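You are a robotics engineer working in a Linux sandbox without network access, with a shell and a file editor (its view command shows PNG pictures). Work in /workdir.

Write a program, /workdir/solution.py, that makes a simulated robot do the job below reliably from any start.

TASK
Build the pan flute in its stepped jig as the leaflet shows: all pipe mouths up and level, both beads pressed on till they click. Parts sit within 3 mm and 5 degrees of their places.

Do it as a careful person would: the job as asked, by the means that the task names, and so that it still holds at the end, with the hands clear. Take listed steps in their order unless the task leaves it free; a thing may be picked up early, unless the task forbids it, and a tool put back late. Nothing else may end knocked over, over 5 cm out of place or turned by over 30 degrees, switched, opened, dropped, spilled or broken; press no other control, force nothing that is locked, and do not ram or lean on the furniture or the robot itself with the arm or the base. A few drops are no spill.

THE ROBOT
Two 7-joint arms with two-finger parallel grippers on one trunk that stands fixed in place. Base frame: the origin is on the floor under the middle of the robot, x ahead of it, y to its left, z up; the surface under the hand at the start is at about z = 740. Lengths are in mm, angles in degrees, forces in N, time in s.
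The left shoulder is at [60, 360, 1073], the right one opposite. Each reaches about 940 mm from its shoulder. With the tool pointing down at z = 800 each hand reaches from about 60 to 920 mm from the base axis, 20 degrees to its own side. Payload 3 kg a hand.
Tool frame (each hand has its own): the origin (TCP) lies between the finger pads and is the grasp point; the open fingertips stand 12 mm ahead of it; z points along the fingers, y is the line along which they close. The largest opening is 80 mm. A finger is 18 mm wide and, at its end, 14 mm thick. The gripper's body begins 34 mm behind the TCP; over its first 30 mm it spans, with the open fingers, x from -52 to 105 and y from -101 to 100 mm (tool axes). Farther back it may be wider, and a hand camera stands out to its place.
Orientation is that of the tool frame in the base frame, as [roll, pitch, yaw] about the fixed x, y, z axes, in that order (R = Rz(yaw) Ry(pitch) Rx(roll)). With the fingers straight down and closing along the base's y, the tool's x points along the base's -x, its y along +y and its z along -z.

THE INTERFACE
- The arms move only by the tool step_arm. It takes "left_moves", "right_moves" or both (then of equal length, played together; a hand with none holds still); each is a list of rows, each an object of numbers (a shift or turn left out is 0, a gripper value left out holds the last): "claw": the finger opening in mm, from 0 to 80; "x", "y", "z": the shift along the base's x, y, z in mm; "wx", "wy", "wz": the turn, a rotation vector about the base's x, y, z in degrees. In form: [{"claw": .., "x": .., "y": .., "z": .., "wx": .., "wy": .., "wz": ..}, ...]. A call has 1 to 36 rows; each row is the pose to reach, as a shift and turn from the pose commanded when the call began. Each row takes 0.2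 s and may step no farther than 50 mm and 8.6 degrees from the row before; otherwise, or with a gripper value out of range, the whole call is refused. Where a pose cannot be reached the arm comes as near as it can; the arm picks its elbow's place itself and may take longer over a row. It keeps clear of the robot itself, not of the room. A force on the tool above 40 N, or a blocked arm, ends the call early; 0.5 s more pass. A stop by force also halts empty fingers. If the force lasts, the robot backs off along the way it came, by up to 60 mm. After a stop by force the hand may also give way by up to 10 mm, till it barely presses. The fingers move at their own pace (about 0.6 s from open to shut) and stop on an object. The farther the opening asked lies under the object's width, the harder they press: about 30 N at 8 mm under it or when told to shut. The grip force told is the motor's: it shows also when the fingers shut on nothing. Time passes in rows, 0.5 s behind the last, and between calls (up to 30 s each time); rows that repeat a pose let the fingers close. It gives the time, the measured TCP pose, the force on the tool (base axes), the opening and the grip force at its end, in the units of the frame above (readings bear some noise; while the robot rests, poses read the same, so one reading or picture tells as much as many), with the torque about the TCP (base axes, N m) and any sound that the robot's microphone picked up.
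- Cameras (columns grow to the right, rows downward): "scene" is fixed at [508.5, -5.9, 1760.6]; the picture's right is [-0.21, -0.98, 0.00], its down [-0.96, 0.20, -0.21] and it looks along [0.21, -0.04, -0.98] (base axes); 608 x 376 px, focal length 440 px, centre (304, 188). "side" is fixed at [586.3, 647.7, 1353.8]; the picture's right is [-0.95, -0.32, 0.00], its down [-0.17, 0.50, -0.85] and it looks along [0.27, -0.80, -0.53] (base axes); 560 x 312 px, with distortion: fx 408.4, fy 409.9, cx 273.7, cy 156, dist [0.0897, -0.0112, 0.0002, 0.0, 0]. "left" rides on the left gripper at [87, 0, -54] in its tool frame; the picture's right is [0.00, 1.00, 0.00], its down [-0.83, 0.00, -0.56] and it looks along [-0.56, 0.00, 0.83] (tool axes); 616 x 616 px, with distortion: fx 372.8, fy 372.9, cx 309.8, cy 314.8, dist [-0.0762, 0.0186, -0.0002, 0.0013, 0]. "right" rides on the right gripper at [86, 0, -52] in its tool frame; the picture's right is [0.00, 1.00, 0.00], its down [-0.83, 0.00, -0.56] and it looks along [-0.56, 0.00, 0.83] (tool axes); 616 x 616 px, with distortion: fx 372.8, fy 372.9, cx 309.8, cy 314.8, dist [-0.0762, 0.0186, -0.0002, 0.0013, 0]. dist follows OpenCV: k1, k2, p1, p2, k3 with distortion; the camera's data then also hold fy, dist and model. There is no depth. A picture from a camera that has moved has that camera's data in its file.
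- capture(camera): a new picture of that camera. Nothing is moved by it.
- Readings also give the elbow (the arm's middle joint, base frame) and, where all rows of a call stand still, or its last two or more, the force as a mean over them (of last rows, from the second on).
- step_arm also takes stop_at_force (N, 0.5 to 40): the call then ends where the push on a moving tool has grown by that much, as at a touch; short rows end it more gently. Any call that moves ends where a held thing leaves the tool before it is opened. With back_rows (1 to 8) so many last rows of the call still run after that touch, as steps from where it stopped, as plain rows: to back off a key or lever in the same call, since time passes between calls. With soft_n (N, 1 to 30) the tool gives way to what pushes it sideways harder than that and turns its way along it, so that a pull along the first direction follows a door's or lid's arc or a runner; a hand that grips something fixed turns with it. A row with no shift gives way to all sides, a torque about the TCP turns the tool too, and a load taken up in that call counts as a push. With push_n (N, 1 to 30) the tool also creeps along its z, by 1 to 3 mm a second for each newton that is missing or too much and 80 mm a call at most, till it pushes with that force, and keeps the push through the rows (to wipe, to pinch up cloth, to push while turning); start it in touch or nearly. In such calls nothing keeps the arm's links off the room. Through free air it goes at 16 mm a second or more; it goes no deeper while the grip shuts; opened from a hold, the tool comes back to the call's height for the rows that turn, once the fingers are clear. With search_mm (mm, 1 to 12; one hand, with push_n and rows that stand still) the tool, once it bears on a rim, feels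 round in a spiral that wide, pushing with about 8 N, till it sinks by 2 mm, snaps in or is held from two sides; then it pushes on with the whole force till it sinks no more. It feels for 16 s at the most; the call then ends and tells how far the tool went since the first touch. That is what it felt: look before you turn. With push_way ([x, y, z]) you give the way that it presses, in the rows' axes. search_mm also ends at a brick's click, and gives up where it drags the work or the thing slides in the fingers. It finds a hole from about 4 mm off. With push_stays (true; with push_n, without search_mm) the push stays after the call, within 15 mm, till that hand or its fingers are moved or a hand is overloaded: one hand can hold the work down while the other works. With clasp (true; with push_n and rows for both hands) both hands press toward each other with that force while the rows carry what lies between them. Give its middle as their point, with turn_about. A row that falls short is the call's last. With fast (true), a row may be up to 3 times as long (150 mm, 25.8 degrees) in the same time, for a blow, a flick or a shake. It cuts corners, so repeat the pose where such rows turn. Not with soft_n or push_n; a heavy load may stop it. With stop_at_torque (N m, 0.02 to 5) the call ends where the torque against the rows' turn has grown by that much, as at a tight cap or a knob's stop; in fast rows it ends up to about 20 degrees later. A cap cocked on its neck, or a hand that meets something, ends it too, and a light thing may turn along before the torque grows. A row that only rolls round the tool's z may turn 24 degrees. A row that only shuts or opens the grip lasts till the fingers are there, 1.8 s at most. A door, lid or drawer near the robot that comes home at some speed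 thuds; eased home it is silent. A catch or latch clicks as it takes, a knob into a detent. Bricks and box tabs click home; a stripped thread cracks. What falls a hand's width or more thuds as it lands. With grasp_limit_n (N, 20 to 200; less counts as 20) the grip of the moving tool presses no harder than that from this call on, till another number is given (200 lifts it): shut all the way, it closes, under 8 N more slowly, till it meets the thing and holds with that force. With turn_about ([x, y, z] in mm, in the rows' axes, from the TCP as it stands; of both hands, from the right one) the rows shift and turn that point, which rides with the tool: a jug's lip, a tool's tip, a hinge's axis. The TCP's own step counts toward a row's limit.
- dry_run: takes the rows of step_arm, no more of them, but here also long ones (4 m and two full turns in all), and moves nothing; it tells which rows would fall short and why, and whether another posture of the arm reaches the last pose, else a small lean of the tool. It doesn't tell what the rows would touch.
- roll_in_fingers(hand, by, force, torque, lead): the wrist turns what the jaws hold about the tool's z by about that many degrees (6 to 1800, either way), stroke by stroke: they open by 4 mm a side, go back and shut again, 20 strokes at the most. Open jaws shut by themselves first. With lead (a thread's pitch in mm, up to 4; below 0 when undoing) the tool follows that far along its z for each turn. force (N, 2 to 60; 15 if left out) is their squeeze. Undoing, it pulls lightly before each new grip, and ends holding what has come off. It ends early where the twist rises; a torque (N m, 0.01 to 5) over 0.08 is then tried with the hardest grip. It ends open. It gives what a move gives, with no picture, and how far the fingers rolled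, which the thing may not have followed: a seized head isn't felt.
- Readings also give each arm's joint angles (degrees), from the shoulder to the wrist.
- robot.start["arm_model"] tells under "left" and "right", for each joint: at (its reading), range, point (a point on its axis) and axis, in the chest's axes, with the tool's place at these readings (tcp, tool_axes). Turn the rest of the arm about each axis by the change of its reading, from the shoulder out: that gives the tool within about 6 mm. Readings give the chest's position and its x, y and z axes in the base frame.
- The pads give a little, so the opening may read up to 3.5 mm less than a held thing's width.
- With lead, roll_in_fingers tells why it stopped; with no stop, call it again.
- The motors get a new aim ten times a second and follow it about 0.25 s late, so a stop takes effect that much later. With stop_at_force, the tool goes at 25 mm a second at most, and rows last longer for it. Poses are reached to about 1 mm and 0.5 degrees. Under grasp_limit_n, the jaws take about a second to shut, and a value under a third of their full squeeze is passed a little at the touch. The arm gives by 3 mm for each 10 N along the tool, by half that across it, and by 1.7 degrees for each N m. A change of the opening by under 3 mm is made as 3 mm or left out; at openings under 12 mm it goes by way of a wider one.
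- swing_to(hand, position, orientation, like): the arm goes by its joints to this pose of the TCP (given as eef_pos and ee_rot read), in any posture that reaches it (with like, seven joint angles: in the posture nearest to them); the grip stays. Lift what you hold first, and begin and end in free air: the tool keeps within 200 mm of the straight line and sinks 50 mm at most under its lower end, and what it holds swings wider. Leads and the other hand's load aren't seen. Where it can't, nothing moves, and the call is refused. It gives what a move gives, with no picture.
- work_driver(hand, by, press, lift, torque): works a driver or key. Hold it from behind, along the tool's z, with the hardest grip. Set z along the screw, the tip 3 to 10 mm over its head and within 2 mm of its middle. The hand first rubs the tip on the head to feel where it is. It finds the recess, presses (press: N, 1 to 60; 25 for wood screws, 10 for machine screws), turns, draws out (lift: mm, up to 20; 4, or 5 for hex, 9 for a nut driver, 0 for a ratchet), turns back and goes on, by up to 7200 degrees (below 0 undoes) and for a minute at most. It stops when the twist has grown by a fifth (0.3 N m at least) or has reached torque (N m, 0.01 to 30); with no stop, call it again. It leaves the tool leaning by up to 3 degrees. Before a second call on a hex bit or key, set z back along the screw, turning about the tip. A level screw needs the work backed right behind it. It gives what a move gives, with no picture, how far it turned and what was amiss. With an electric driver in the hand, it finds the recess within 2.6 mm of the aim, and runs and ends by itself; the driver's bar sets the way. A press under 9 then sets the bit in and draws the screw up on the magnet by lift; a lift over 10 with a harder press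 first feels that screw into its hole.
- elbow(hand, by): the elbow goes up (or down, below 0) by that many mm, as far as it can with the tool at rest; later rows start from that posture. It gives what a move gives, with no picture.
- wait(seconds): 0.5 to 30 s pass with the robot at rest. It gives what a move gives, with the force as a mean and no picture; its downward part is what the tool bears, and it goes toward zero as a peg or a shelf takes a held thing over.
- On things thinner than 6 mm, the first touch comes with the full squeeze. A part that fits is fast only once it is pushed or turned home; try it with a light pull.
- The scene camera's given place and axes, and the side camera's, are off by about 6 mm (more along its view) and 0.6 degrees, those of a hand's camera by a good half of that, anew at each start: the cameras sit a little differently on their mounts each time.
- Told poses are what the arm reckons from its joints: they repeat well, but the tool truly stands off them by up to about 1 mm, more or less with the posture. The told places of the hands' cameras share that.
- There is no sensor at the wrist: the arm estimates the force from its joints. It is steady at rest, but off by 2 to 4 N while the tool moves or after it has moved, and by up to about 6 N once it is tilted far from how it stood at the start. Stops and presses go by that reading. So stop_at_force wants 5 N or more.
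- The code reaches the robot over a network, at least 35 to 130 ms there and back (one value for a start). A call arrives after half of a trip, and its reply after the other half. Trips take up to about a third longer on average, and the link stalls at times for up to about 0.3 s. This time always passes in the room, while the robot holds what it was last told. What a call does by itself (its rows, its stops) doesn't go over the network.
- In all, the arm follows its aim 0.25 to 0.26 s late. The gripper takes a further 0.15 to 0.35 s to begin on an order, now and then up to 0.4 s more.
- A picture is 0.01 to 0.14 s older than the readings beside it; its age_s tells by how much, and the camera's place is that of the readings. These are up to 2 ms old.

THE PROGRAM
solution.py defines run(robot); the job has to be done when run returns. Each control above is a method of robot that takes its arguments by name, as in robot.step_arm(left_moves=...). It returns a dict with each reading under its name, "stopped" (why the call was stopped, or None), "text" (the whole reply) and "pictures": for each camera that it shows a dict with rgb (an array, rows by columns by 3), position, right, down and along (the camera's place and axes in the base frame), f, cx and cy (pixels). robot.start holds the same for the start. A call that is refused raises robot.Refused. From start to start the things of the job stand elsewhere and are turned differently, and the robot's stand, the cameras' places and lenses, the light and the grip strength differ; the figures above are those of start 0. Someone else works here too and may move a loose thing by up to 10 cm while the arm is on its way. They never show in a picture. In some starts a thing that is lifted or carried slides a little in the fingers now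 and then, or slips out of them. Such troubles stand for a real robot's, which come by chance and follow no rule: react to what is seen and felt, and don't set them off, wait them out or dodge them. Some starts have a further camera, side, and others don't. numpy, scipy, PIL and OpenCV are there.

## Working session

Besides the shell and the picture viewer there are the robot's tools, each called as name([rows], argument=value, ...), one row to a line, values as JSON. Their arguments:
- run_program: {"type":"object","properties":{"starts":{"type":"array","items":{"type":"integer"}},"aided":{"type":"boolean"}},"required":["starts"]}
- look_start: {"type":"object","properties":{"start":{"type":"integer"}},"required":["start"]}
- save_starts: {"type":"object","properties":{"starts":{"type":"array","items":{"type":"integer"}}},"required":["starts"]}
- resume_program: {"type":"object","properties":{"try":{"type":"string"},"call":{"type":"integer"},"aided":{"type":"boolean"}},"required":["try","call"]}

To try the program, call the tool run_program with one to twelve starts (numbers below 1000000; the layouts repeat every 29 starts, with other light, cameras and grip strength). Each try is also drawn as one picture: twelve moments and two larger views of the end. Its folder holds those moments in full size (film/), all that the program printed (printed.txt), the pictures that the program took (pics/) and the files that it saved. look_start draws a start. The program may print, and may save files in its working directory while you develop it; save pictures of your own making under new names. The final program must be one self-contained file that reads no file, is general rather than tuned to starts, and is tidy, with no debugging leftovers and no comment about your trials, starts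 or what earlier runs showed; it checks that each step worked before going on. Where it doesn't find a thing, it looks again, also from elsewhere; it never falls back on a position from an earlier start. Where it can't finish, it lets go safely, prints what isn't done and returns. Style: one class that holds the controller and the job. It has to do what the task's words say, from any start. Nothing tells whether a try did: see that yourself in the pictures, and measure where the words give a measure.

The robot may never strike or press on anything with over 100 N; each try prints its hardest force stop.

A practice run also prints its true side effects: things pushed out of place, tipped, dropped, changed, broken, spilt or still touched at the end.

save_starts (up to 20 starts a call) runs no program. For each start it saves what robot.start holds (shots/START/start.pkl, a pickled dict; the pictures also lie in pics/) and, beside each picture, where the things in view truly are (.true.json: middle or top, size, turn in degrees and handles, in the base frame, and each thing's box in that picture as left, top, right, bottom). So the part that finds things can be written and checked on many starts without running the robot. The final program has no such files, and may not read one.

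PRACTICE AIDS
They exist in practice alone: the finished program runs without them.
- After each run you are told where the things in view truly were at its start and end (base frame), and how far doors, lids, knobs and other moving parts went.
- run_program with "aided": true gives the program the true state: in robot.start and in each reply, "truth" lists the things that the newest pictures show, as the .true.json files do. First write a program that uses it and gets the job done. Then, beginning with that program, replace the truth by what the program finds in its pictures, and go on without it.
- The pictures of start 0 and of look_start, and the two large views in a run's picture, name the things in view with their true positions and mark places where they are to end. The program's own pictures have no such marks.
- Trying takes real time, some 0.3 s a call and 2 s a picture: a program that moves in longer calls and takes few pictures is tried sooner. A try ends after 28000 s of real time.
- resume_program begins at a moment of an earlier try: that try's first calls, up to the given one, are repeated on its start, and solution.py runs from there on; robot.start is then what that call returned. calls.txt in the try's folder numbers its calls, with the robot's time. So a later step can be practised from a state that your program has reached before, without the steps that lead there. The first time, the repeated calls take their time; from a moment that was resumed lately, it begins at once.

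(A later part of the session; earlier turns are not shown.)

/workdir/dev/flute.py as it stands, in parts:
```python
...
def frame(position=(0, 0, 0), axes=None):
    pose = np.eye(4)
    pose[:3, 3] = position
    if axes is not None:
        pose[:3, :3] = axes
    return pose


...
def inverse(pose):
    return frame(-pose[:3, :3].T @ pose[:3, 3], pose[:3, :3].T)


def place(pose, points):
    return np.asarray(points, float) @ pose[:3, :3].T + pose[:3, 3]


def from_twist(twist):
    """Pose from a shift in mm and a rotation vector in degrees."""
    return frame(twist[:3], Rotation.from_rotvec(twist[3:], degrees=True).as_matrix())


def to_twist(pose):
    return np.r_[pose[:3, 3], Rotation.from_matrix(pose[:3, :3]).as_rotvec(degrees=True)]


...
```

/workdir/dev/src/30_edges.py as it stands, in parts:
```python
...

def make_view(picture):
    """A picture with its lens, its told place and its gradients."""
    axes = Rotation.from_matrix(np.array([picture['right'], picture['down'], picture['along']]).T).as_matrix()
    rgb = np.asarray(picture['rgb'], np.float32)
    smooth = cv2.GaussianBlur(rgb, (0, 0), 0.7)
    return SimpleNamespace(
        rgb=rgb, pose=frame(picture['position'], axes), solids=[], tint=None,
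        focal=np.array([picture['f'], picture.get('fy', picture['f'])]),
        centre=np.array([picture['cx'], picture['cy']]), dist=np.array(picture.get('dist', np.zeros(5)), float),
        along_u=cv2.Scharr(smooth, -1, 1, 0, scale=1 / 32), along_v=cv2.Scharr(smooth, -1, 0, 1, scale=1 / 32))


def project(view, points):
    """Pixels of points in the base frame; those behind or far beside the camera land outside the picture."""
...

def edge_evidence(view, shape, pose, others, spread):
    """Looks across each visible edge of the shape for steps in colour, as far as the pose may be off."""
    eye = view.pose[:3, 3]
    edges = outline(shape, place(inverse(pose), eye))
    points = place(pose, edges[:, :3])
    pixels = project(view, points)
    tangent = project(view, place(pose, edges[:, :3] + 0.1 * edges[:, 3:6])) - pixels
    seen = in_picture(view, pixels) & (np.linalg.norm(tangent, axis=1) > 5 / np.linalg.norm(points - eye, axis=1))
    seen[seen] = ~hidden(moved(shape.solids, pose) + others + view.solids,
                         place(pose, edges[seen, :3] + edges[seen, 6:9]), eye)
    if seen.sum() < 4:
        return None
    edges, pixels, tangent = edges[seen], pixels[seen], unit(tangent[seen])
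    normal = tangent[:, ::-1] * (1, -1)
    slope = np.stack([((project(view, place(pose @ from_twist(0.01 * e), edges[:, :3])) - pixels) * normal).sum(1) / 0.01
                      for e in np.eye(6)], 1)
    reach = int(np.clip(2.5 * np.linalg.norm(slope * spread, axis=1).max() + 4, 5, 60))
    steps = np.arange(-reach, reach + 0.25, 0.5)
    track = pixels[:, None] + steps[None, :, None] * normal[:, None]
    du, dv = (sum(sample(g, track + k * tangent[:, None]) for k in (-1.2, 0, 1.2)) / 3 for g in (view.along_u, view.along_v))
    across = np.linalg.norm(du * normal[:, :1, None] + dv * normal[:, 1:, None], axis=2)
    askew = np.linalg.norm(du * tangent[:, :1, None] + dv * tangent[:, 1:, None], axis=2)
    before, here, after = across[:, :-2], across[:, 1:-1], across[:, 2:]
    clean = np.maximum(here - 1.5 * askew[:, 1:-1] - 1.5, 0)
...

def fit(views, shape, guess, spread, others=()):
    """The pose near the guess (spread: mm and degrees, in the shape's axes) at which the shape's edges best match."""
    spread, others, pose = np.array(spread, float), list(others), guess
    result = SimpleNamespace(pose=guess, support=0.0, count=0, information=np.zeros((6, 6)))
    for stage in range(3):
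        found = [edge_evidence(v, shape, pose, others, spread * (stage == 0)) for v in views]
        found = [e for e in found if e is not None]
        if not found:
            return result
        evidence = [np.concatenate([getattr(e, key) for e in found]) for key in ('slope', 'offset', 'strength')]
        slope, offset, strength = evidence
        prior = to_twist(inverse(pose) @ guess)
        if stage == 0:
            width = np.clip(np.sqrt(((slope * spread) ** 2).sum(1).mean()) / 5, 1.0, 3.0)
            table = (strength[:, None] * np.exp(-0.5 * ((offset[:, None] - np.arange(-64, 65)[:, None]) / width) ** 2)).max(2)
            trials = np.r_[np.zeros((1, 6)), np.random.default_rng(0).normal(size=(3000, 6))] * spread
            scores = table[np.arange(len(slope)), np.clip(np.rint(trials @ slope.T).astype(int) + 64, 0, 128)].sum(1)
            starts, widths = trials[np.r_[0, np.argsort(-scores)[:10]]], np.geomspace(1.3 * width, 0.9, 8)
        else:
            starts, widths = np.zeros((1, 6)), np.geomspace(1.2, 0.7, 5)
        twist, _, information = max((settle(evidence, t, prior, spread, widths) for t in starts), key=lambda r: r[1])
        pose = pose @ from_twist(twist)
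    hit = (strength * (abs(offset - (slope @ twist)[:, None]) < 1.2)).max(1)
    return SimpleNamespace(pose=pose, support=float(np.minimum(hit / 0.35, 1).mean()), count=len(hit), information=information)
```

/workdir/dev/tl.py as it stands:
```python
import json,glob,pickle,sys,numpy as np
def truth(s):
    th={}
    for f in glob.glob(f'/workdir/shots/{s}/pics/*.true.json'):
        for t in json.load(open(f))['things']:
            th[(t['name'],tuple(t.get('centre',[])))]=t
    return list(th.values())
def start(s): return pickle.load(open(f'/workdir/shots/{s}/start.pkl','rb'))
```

View /workdir/v/lay.png

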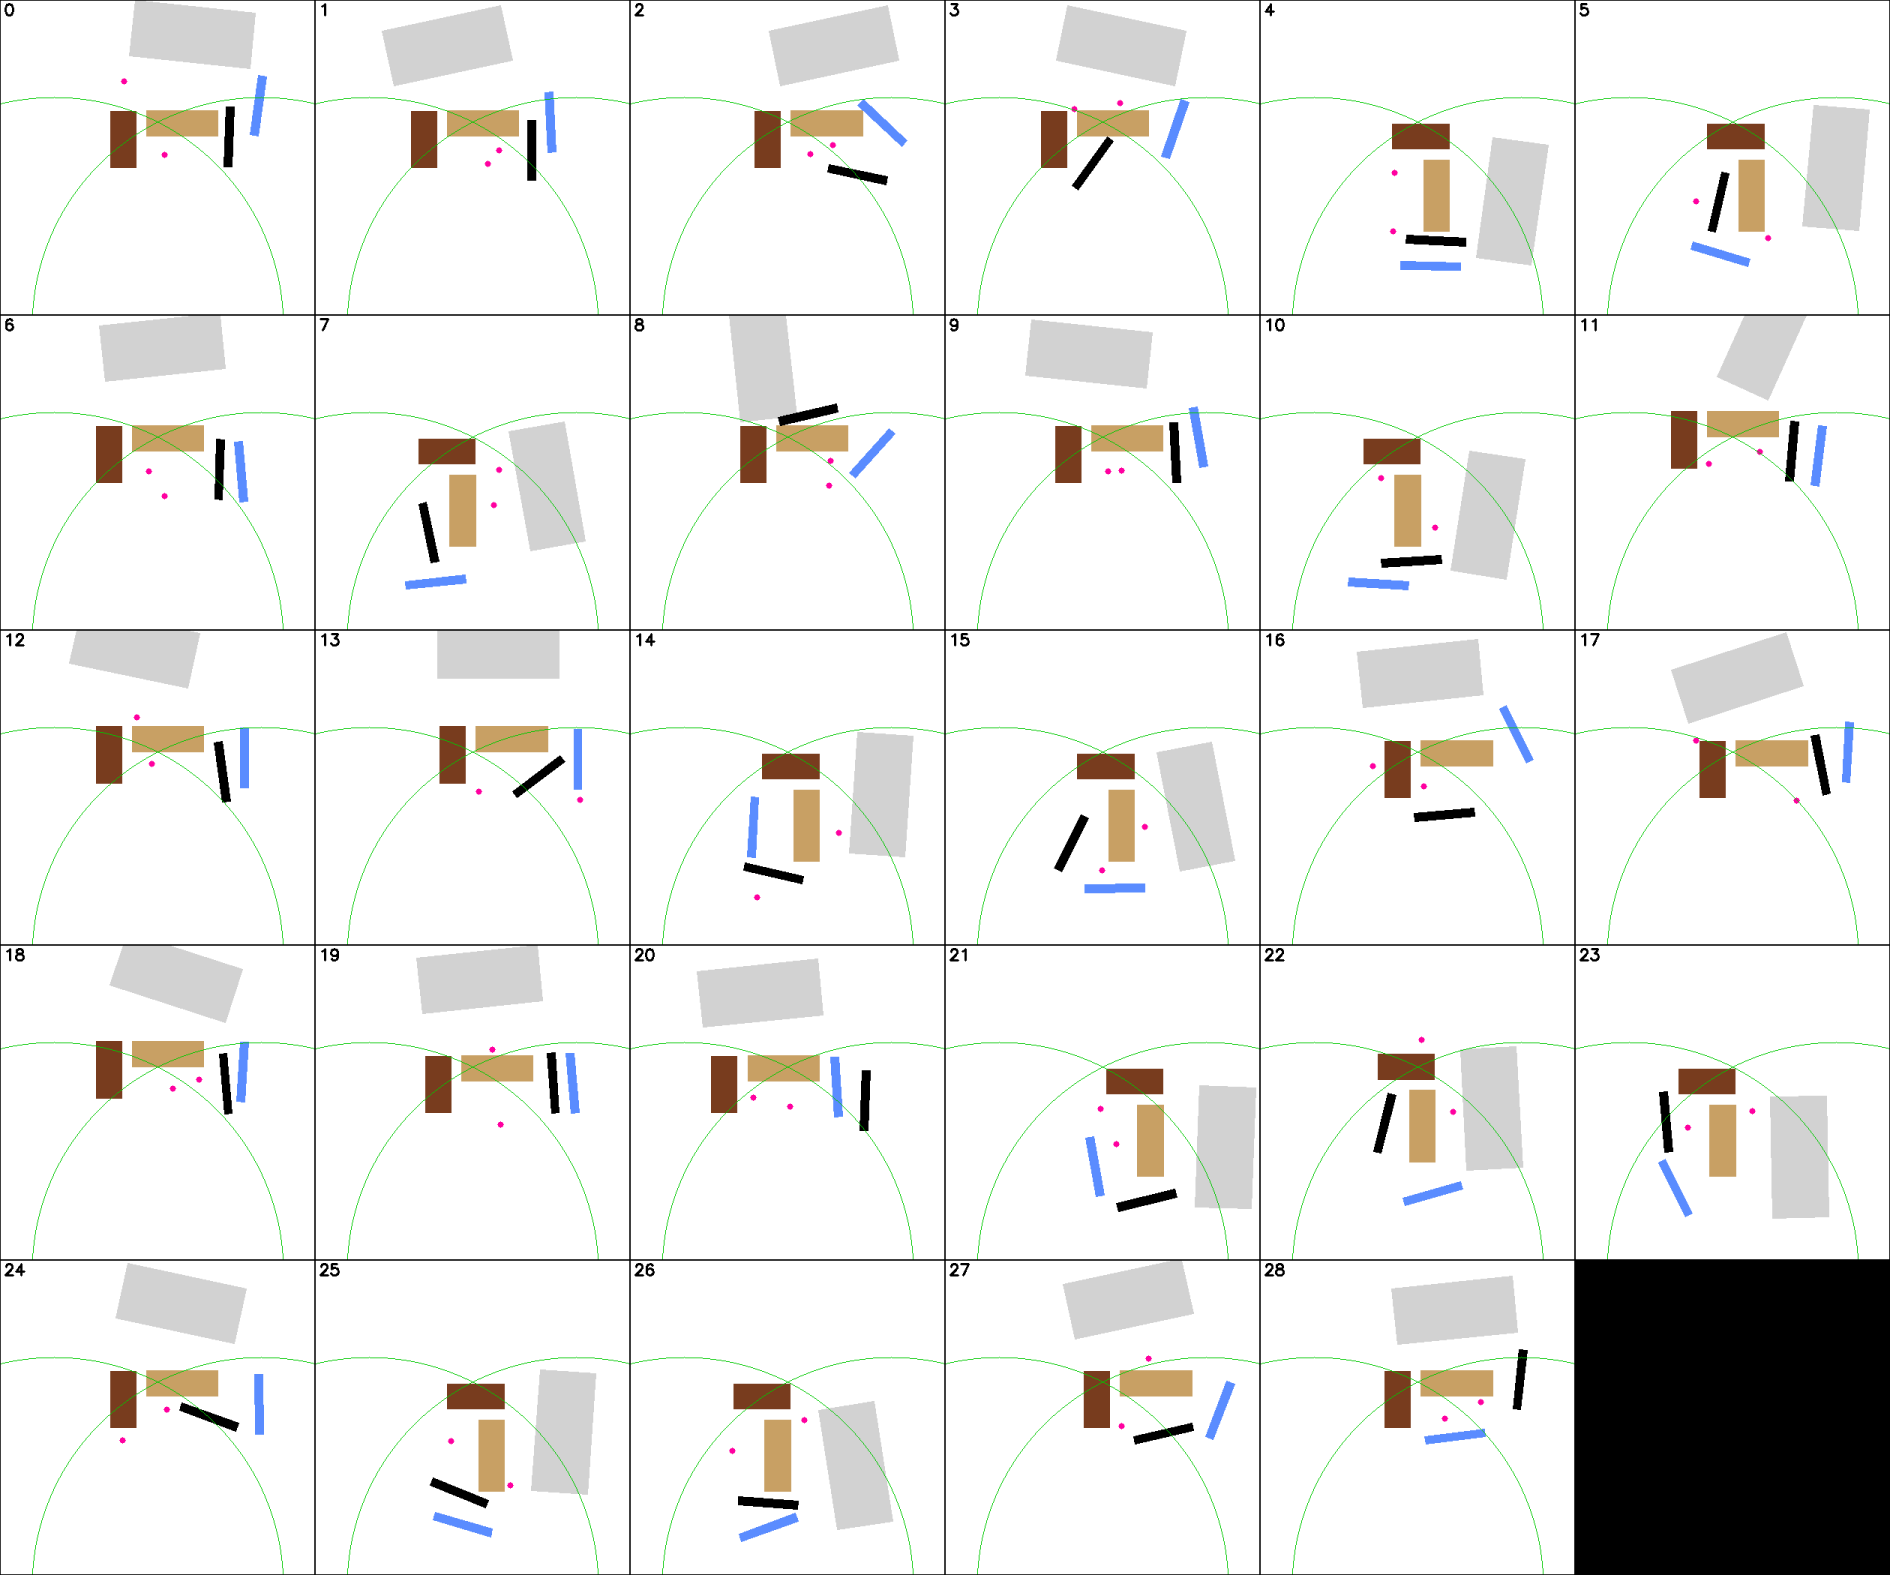

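```bash
cd /workdir; python - <<'E'
import re
p='dev/src/30_edges.py'; s=open(p).read()
s=s.replace("def edge_evidence(view, shape, pose, others, spread):","def edge_evidence(view, shape, pose, pivot, others, spread):")
s=s.replace("""    slope = np.stack([((project(view, place(pose @ from_twist(0.01 * e), edges[:, :3])) - pixels) * normal).sum(1) / 0.01
                      for e in np.eye(6)], 1)""","""    nudged = np.stack([place(pose @ pivot @ step @ inverse(pivot), edges[:, :3]) for step in NUDGES], 1)
    slope = ((project(view, nudged) - pixels[:, None]) * normal[:, None]).sum(2) / 0.01""")
s=s.replace('''def fit(views, shape, guess, spread, others=()):
    """The pose near the guess (spread: mm and degrees, in the shape's axes) at which the shape's edges best match."""''','''def fit(views, shape, guess, spread, others=(), pivot=np.eye(4)):
    """The pose near the guess at which the shape's edges match best. spread: mm and degrees in the pivot's frame."""''')
s=s.replace("edge_evidence(v, shape, pose, others,","edge_evidence(v, shape, pose, pivot, others,")
s=s.replace("prior = to_twist(inverse(pose) @ guess)","prior = to_twist(inverse(pose @ pivot) @ guess @ pivot)")
s=s.replace("pose = pose @ from_twist(twist)","pose = pose @ pivot @ from_twist(twist) @ inverse(pivot)")
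s=s.replace("def make_view(picture):","NUDGES = [from_twist(0.01 * axis) for axis in np.eye(6)]\n\n\ndef make_view(picture):")
open(p,'w').write(s)
E
sed -n 1,12p dev/src/30_edges.py; cat runs/005_start12/printed.txt | cut -c1-260 | head -60; cat dev/meas.py | head -60; python - <<'E'
import sys;sys.path.insert(0,'/workdir/dev')
from tl import *
s=start(0); print({k:v for k,v in s.items() if k not in('pictures','text')}); print(s['pictures']['left'].keys())
E
```

```text
# ---------------------------------------------------------------- fitting shapes to pictures

NUDGES = [from_twist(0.01 * axis) for axis in np.eye(6)]


def make_view(picture):
    """A picture with its lens, its told place and its gradients."""
    axes = Rotation.from_matrix(np.array([picture['right'], picture['down'], picture['along']]).T).as_matrix()
    rgb = np.asarray(picture['rgb'], np.float32)
    smooth = cv2.GaussianBlur(rgb, (0, 0), 0.7)
    return SimpleNamespace(
        rgb=rgb, pose=frame(picture['position'], axes), solids=[], tint=None,
DRY [800, 360, 760] {'stopped': None, 'text': 'every row is in reach', 'every row is in reach': ''}
DRY [870, 360, 760] {'stopped': None, 'text': 'left hand would fall short: row 2 (row 2: the arm is stretched; short by 12.0 mm and 0.0 degrees; no clear posture reaches the last pose from here; it does with the tool turned by [0.0, -30.0, 0.0] degrees about t
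DRY [910, 118, 752] {'stopped': None, 'text': 'every row is in reach', 'every row is in reach': ''}
move right [ 500.  -60. 1050.] err [-0.4  0.5 -0.2] [-0.  -0.1 -0.2] F [-1.2, -0.3, -0.8] [21.6, -1.4, 12.7, 123.4, 0.3, 57.9, 34.3] None [] t 2.0 1.3
move left [ 500.  330. 1050.] err [-0.4  0.9  0. ] [-0.  -0.1 -0.2] F [0.9, -2.1, 1.2] [3.3, -17.0, 0.5, 140.4, 0.1, 56.5, 3.5] None [] t 3.4 1.0
move left [ 500.   168.  1171.7] err [-0.1 -0.1 -0.2] [0.11 0.11 0.03] F [0.5, 0.4, -1.8] [42.0, -22.9, -31.3, 135.3, 50.1, 62.0, -102.2] None [] t 7.2 2.7
snap 0 side 1.7
move right [ 500.  -30. 1050.] err [0.3 0.2 0. ] [-0.28 -0.    0.3 ] F [-1.6, -1.4, -0.1] [22.9, 1.8, 14.2, 119.6, -0.7, 58.8, 82.1] None [] t 9.6 1.5
snap 1  0.9
move right [ 500.  -30. 1050.] err [-0.2  0.5  0.3] [ 0.  -0.3  0.1] F [-0.6, 0.2, -0.9] [118.8, 36.1, -92.7, 117.5, 38.8, 69.3, 99.7] None [] t 14.7 3.4
snap 2  1.2
move right [ 500.  -30. 1050.] err [0.1 0.3 0.3] [ 0.1  0.2 -0. ] F [-2.3, 0.0, -0.6] [118.0, 14.3, -84.9, 119.2, 16.6, 60.7, 25.0] None [] t 18.3 2.4
snap 3  0.9
snap 4  0.8
move right [ 500.  -30. 1050.] err [-0.2  0.1  0.1] [ 0.   0.1 -0.2] F [-1.0, 0.2, -1.3] [103.8, 4.2, -67.9, 119.7, 4.6, 58.9, -56.2] None [] t 22.1 2.4
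snap 5  1.0
snap 6  0.8
move right [ 500.   90. 1130.] err [-0.3  0.1  0.2] [ 0.   0.1 -0.2] F [-1.0, -0.1, -0.8] [97.0, 22.7, -61.3, 92.6, 20.4, 76.9, -57.0] None [] t 24.2 1.5
snap 7  0.8
snap 8  0.8
move right [ 500.   60. 1130.] err [-0.2  0.  -0.1] [ 0.21 -0.07  0.1 ] F [-1.3, -0.6, -1.9] [106.3, 22.7, -73.1, 98.1, 22.5, 75.9, -16.2] None [] t 27.0 1.9
snap 9  0.8
move right [ 500.   40. 1130.] err [ 0.1  0.4 -0.1] [ 0.   0.3 -0.1] F [-0.2, -0.6, -1.3] [112.2, 27.8, -83.2, 100.3, 28.4, 78.0, 23.4] None [] t 29.4 1.7
snap 10  1.0
move right [ 500. -250. 1100.] err [-0.2 -0.6  0.3] [ 0.  -0.1 -0. ] F [-0.8, -0.3, -1.8] [134.7, 30.4, -127.7, 132.1, 25.3, 69.5, -6.5] None [] t 31.9 1.8
move left [ 500.  330. 1050.] err [-0.6 -0.1 -0.2] [ 0.1  0.1 -0.1] F [-0.6, -2.0, 1.4] [2.7, -17.0, 1.2, 140.3, 0.3, 56.7, 3.7] None [] t 35.3 2.4
move right [ 590. -250.  900.] err [ 0.   0.  -0.3] [-0.1 -0.1 -0. ] F [-1.5, 0.4, -0.1] [134.3, -25.3, -122.4, 127.5, -32.1, 43.0, 34.0] None [] t 37.3 1.9
move right [ 590. -250.  775.] err [-0.3  0.  -0.9] [-0.1 -0.1 -0.1] F [-1.8, -0.2, -1.1] [142.2, -44.2, -133.9, 123.1, -56.4, 37.2, 49.1] None [] t 39.3 2.3
move right [ 590. -250.  742.] err [ 0.1  0.3 10.2] [-0.1 -0.1 -0.1] F [-1.7, -1.1, -0.6] [141.8, -48.9, -133.9, 121.2, -61.9, 38.0, 52.0] stopped in row 15 (right hand): the force on the tool changed by as much as was asked; the commanded pose now lies on the
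TOUCH 0 [590.1, -249.7, 752.2] [-0.09, -0.12, 0.24] 
move right [ 590. -250.  900.] err [-0.2 -0.1 -0.4] [0. 0. 0.] F [-1.0, -1.1, -1.7] [125.7, -33.9, -112.7, 126.3, -43.8, 48.3, 41.4] None [] t 44.4 1.5
move right [ 590. -250.  900.] err [-0.5 -0.4 -0.7] [ 0.38  0.1  -0.04] F [0.2, -0.7, -0.9] [134.1, -43.4, -116.2, 110.5, -33.3, 73.3, 34.3] None [] t 45.8 1.0
move right [ 590. -250.  775.] err [-0.3  0.  -0.3] [-0.   0.  -0.1] F [-0.4, -0.5, -0.3] [142.4, -54.3, -128.2, 108.9, -42.5, 63.4, 37.3] None [] t 47.8 1.4
move right [ 590. -250.  742.] err [-0.3  0.2 12.2] [ 0.   0.1 -0.1] F [-1.9, -1.5, -0.2] [143.5, -56.5, -129.8, 108.0, -44.1, 62.2, 37.8] stopped in row 13 (right hand): the force on the tool changed by as much as was asked; the commanded pose now lies on the
TOUCH -20 [589.7, -249.8, 754.2] [0.07, -0.17, 0.26] 
move right [ 590. -250.  900.] err [-0.2 -0.3  0.2] [-0.  -0.1 -0. ] F [-0.7, -1.1, -1.3] [134.4, -43.1, -116.4, 110.4, -33.3, 73.4, 34.4] None [] t 52.5 1.6
move right [ 590. -250.  900.] err [-0.3  0.3  0. ] [0.16 0.1  0.39] F [-0.1, -2.1, 0.5] [142.7, -50.7, -120.7, 96.2, -28.3, 91.7, 32.0] None [] t 53.6 0.9
move right [ 590. -250.  780.] err [ 0.2 -0.2  0.1] [0.16 0.   0.39] F [-1.6, -0.1, -0.8] [147.6, -60.9, -128.8, 94.8, -34.9, 82.5, 32.1] None [] t 55.4 1.4
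move right [ 590. -250.  742.] err [ 0.5 -0.3 13.1] [0.16 0.1  0.29] F [0.1, -0.7, 0.4] [148.7, -63.6, -130.2, 93.6, -36.4, 81.1, 32.2] stopped in row 15 (right hand): the force on the tool changed by as much as was asked; the commanded pose now lies on the ro
TOUCH -35 [590.5, -250.3, 755.1] [-0.02, 0.1, 0.17] 
move right [ 590. -250.  900.] err [-0.2 -0.1  0.1] [ 0.08 -0.1   0.04] F [0.0, -0.8, 0.5] [142.5, -50.7, -120.6, 96.3, -28.4, 91.7, 32.0] None [] t 60.7 1.6
move right [ 590. -250.  900.] err [-0.6  0.3 -0.7] [-0.14 -0.1  -0.16] F [-1.9, -0.3, 0.4] [148.1, -56.1, -123.6, 86.0, -25.5, 103.4, 32.0] None [] t 61.9 0.8
move right [ 590. -250.  785.] err [-0.3  0.  -0.2] [-0.14 -0.2  -0.16] F [-0.7, -0.6, 0.0] [152.1, -65.7, -130.1, 84.2, -30.9, 95.1, 30.8] None [] t 63.7 1.4
move right [ 590. -250.  742.] err [-0.6  0.3 12.7] [-0.14 -0.1  -0.16] F [-1.4, -1.8, 1.2] [151.3, -71.0, -128.3, 82.4, -35.4, 94.8, 32.1] stopped in row 18 (right hand): the force on the tool changed by as much as was asked; the commanded pose now lies on th
TOUCH -45 [589.4, -249.7, 754.7] [0.04, -0.43, -0.02] 
move right [ 590. -250.  900.] err [0.  0.1 0.5] [-0.  -0.1 -0. ] F [-1.9, -0.7, -0.2] [145.8, -59.4, -119.1, 85.5, -28.9, 105.0, 34.5] None [] t 69.4 1.6
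move right [ 590. -250.  900.] err [0.3 0.  0.4] [ 0.06 -0.2   0.12] F [-0.6, -0.9, -0.1] [152.0, -65.0, -122.2, 73.7, -25.8, 117.0, 33.8] None [] t 70.5 1.0
move right [ 590. -250.  790.] err [0.5 0.  0.1] [-0.   0.1  0.1] F [-1.0, -1.6, 2.0] [156.0, -73.7, -128.3, 70.5, -30.3, 110.0, 30.5] None [] t 72.3 2.0
move right [ 590. -250.  742.] err [ 1.  -0.4 47.4] [ 0.06 -0.3   0.12] F [-1.4, -2.4, 2.9] [155.8, -73.7, -128.2, 70.8, -30.6, 109.5, 30.5] stopped in row 3 (right hand): the force on the tool changed by as much as was asked; the commanded pose now lies on th
TOUCH -55 [591.0, -250.4, 789.4] [-0.01, -0.46, 0.03] 
move right [ 590. -250.  900.] err [-0.9  0.6 -0.4] [-0.   0.1 -0. ] F [-0.6, -1.7, 0.0] [151.7, -64.9, -121.9, 74.3, -25.9, 116.6, 34.0] None [] t 75.0 1.7
move right [ 590. -250.  900.] err [-0.5  0.2 -0.8] [ 0.17  0.3  -0.06] F [-1.3, -1.6, 0.2] [158.6, -71.7, -124.9, 60.0, -22.5, 129.5, 34.0] None [] t 76.2 0.9
move right [ 590. -250.  800.] err [-0.9  0.4 -0.3] [ 0.17  0.3  -0.16] F [-1.0, -1.2, 0.0] [162.7, -80.2, -129.8, 54.8, -27.0, 124.3, 29.3] None [] t 77.9 1.4
move right [ 590. -250.  742.] err [ 0.   0.6 41.2] [ 0.17  0.   -0.16] F [-1.9, -0.2, 1.0] [163.6, -82.0, -130.3, 52.9, -28.0, 123.7, 28.4] stopped in row 10 (right hand): the force on the tool changed by as much as was asked; the commanded pose now lies on t
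TOUCH -65 [590.0, -249.4, 783.2] [0.01, -0.17, 0.12] 
move right [ 590. -250.  900.] err [-0.5 -0.8  0.8] [-0.04  0.2   0.09] F [-1.2, -1.6, 0.2] [158.3, -71.9, -124.2, 59.9, -23.0, 129.7, 34.4] None [] t 81.8 1.7
move right [ 590. -250.  900.] err [-0.7 -0.8  0.1] [-0.21  0.6   0.01] F [-0.3, -0.6, 0.1] [146.3, -59.6, -119.6, 84.8, -28.7, 105.9, 34.2] None [] t 83.2 1.1
move right [ 590. -250.  800.] err [-0.9 -0.3  0.1] [-0.21  0.2   0.11] F [0.5, -0.9, -0.2] [148.8, -67.9, -124.4, 84.2, -34.5, 98.5, 33.4] None [] t 85.0 1.3
move right [ 590. -250.  742.] err [-0.9 -0.9 12.6] [-0.14  0.2   0.04] F [-0.5, -1.3, 0.3] [150.5, -72.3, -126.8, 81.9, -37.0, 96.0, 32.7] stopped in row 24 (right hand): the force on the tool changed by as much as was asked; the commanded pose now lies on th
TOUCH -45 [589.1, -250.9, 754.6] [0.24, -0.05, 0.14] 
import sys;sys.path.insert(0,'dev')
from flute import *; import pickle; from mont import mont
S=pickle.load(open('runs/004_start4/shots.pkl','rb')); he=np.load('dev/he4.npy')
def mk(sh):
    v=make_view(sh['pic']); v.told=v.pose; v.pose=v.told@from_twist(he); h=sh['cam']
    st=pickle.load(open('shots/4/start.pkl','rb'))
    T=frame(st[h+'_eef_pos'],Rotation.from_euler('xyz',st[h+'_ee_rot'],degrees=True).as_matrix())
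    v.tool=v.told@inverse(make_view(st['pictures'][h]).pose)@T
    v.solids=moved([Solid(s.pose,s.half+2,s.round) for s in hand_solids(80)[:1]+hand_solids(80)[5:]],v.tool); return v
V=[mk(s) for s in S]
GJ=dict(bx=122,by=42,bz=12,pitch=21,step=159.7,sy=16,cup=8.5,cupc=1,pi=78.3,po=110.8,py=20.8,pz=91,fe=104.8,fh=4.6,fy=14.8,fs=84.5,scx=116,scy=36,scz=12.5,scr=3)
GP=dict(l=104,w=14,h=14,z0=0,r=8.5,c=1.5,pitch=21,px=90,cr=6.5,cz=28,pr=3.2,pz=54)
GU=dict(l=104,w=14,h=14,z0=0,r=8.5,c=1.5,pitch=21,px=90,sr=4.1,sc=1.3)
GB=dict(r=9.5,z1=3,z2=13,rt=6,h=17)
GT=dict(r=8,ro=8,ri=5.5,band=8)
def P(x,y,a,z=740): return shift(x,y,z)@turn('z',a)
things=[('jig',jig_shape,GJ,P(514.7,-64.8,180)),('pbar',lambda G:bar_shape(G,1),GP,P(359,-63,-93)),('ubar',lambda G:bar_shape(G,0),GU,P(271,-44,-91)),
 ('bead',bead_shape,GB,P(390,86,0)),('bead',bead_shape,GB,P(595,80,0))]
for L,(x,y) in zip(PIPE_LENGTHS,[(698,-85),(698,65),(742,-60),(742,40),(698,-35),(698,15),(742,-10)]): things.append(('pipe',lambda G,L=L:pipe_shape(G,L),GT,P(x,y,0,745)))
rack=[box(673,767,-110,90,740,770)]
def others(k): return rack+[s for j,(n,f,G,T) in enumerate(things) if j!=k for s in moved(f(G).solids,T)]
def draw(v,fits,sc=2):
    im=cv2.resize(v.rgb.astype(np.uint8),None,fx=sc,fy=sc,interpolation=cv2.INTER_CUBIC)
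    for sh,T,o in fits:
        e=edge_evidence(v,sh,T,o,np.zeros(6))
        if e is None: continue
        ok=(e.strength*(abs(e.offset)<1.2)).max(1)>.15
        for p,g in zip(e.pixels,ok): cv2.circle(im,tuple(int(a) for a in ((p+.5)*sc-.5)*16),12,(0,255,0) if g else (255,0,0),-1,cv2.LINE_AA,4)
    return im
if __name__=='__main__':
  import time
  for name in ['jig','pbar','ubar','bead','pipe']:
    ks=[k for k,t in enumerate(things) if t[0]==name]; G=things[ks[0]][2]
    for it in range(4):
        rows=[];poses={}
        for k in ks:
            _,f,_,T=things[k]; o=others(k); sh=f(G)
            for i in range(2,15):
                r=fit([V[i]],sh,T,[1,1,.4,.1,.1,.4],o)
                if r.count<20: continue
                poses[k,i]=r.pose
                if it==3 and name in('jig','pbar','ubar'): print(name,i,to_twist(inverse(T)@r.pose).round(2),round(r.support,2),r.count)
                e=edge_evidence(V[i],sh,r.pose,o,np.zeros(6))
                if e is None: continue
                w=e.strength*np.exp(-.5*(e.offset/1.5)**2); j=w.argmax(1); a=np.arange(len(j)); off=e.offset[a,j]; w=w[a,j]
                eye=place(inverse(r.pose),V[i].pose[:3,3]); base=outline(sh,eye)
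                idx=[np.argmin(abs(base[:,:6]-x[:6]).sum(1)) for x in e.edges]
                J=[]
                for key in G:
                    b=outline(f({**G,key:G[key]+1e-5}),eye)
                    if len(b)!=len(base): b=outline(f({**G,key:G[key]-1e-5}),eye); sg=-1
                    else: sg=1
                    if len(b)!=len(base): J.append(np.zeros(len(idx)));continue
                    J.append(sg*((project(V[i],place(r.pose,b[idx,:3]))-e.pixels)*e.normal).sum(1)/1e-5)
                J=np.array(J).T; J[abs(J)>50]=0
                W=np.sqrt(w)[:,None]; A=e.slope*W; Pm=np.diag(np.array([1,1,.4,.1,.1,.4])**-2.)
                Jw=J*W; y=off*W[:,0]; Kk=np.linalg.inv(A.T@A+Pm); pr=Pm@to_twist(inverse(r.pose)@T)
                rows.append((Jw.T@Jw-Jw.T@A@Kk@A.T@Jw,Jw.T@y-Jw.T@A@Kk@(A.T@y+pr)))
        H=sum(r[0] for r in rows)+np.eye(len(G))*1; d=np.linalg.solve(H,sum(r[1] for r in rows))
        for key,x in zip(G,d): G[key]+=x+1e-4
{'stopped': None, 'clock': 0.0, 'left_eef_pos': [512.9, 212.3, 1050.9], 'left_ee_rot': [179.9, -0.1, 179.9], 'left_wrist_force': [0.0, 0.0, 0.0], 'left_moment': [0.0, 0.0, 0.0], 'left_finger_gap': 80.1, 'left_finger_force': 0.0, 'left_joint angles': [12.5, -10.8, 5.4, 133.9, 1.2, 57.0, 17.0], 'left_elbow': [78.8, 348.1, 1399.0], 'right_eef_pos': [595.7, -243.3, 1106.7], 'right_ee_rot': [180.0, 0.0, -180.0], 'right_wrist_force': [0.0, 0.0, 0.0], 'right_moment': [0.0, 0.0, 0.0], 'right_finger_gap': 80.1, 'right_finger_force': 0.0, 'right_joint angles': [7.4, -1.3, 4.9, 114.7, 0.1, 66.6, 12.2], 'right_elbow': [132.8, -343.0, 1390.9], 'chest position': [-0.0, 0.2, 1072.9], 'chest axes': [[1.0, -0.0002, 0.0], [0.0002, 1.0, 0.0], [0.0, 0.0, 1.0]], 'arm_model': {'left': {'at': [12.49, -10.82, 5.4, 133.92, 1.18, 56.97, 17.02], 'range':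 [[-164.0, 164.0], [-99.0, 99.0], [-164.0, 164.0], [6.0, 174.0], [-164.0, 164.0], [-33.0, 179.0], [-209.0, 119.0]], 'point': [[60.0, 360.0, 0.0], [60.0, 360.0, 0.0], [2.1, 372.8, 310.4], [79.1, 347.8, 325.8], [429.0, 238.1, 184.9], [429.0, 238.1, 184.9], [512.9, 212.3, 77.8]], 'axis': [[0.0, 0.0, -1.0], [0.2163, 0.9763, 0.0], [0.1833, -0.0406, -0.9822], [0.3055, 0.952, 0.0177], [-0.8002, 0.2467, 0.5467], [0.2949, 0.9555, 0.0005], [0.0017, -0.001, 1.0]], 'slides': [False, False, False, False, False, False, False], 'tcp': [512.7, 212.4, -22.2], 'tool_axes': [[-1.0, 0.0023, 0.0017], [0.0023, 1.0, 0.001], [-0.0017, 0.001, -1.0]]}, 'right': {'at': [7.37, -1.3, 4.88, 114.74, 0.13, 66.57, 12.21], 'range': [[-164.0, 164.0], [-99.0, 99.0], [-164.0, 164.0], [6.0, 174.0], [-164.0, 164.0], [-33.0, 179.0], [-209.0, 119.0]], 'point': [[60.0, -360.0, 0.0], [60.0, -360.0, 0.0], [52.9, -360.9, 315.9], [133.5, -343.4, 317.8], [509.9, -261.9, 240.7], [509.9, -261.9, 240.7], [595.9, -243.3, 133.7]], 'axis': [[0.0, 0.0, 1.0], [-0.1283, 0.9917, 0.0], [-0.0225, -0.0029, 0.9997], [-0.2121, 0.9772, -0.0019], [0.8967, 0.1939, -0.3978], [-0.2113, 0.9774, 0.0001], [-0.0002, 0.0001, -1.0]], 'slides': [False, False, False, False, False, False, False], 'tcp': [595.8, -243.3, 33.7], 'tool_axes': [[-1.0, 0.0003, 0.0002], [0.0003, 1.0, 0.0001], [-0.0002, 0.0001, -1.0]]}}}
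dict_keys(['position', 'right', 'down', 'along', 'f', 'cx', 'cy', 'fy', 'dist', 'model', 'age_s', 'rgb'])
```

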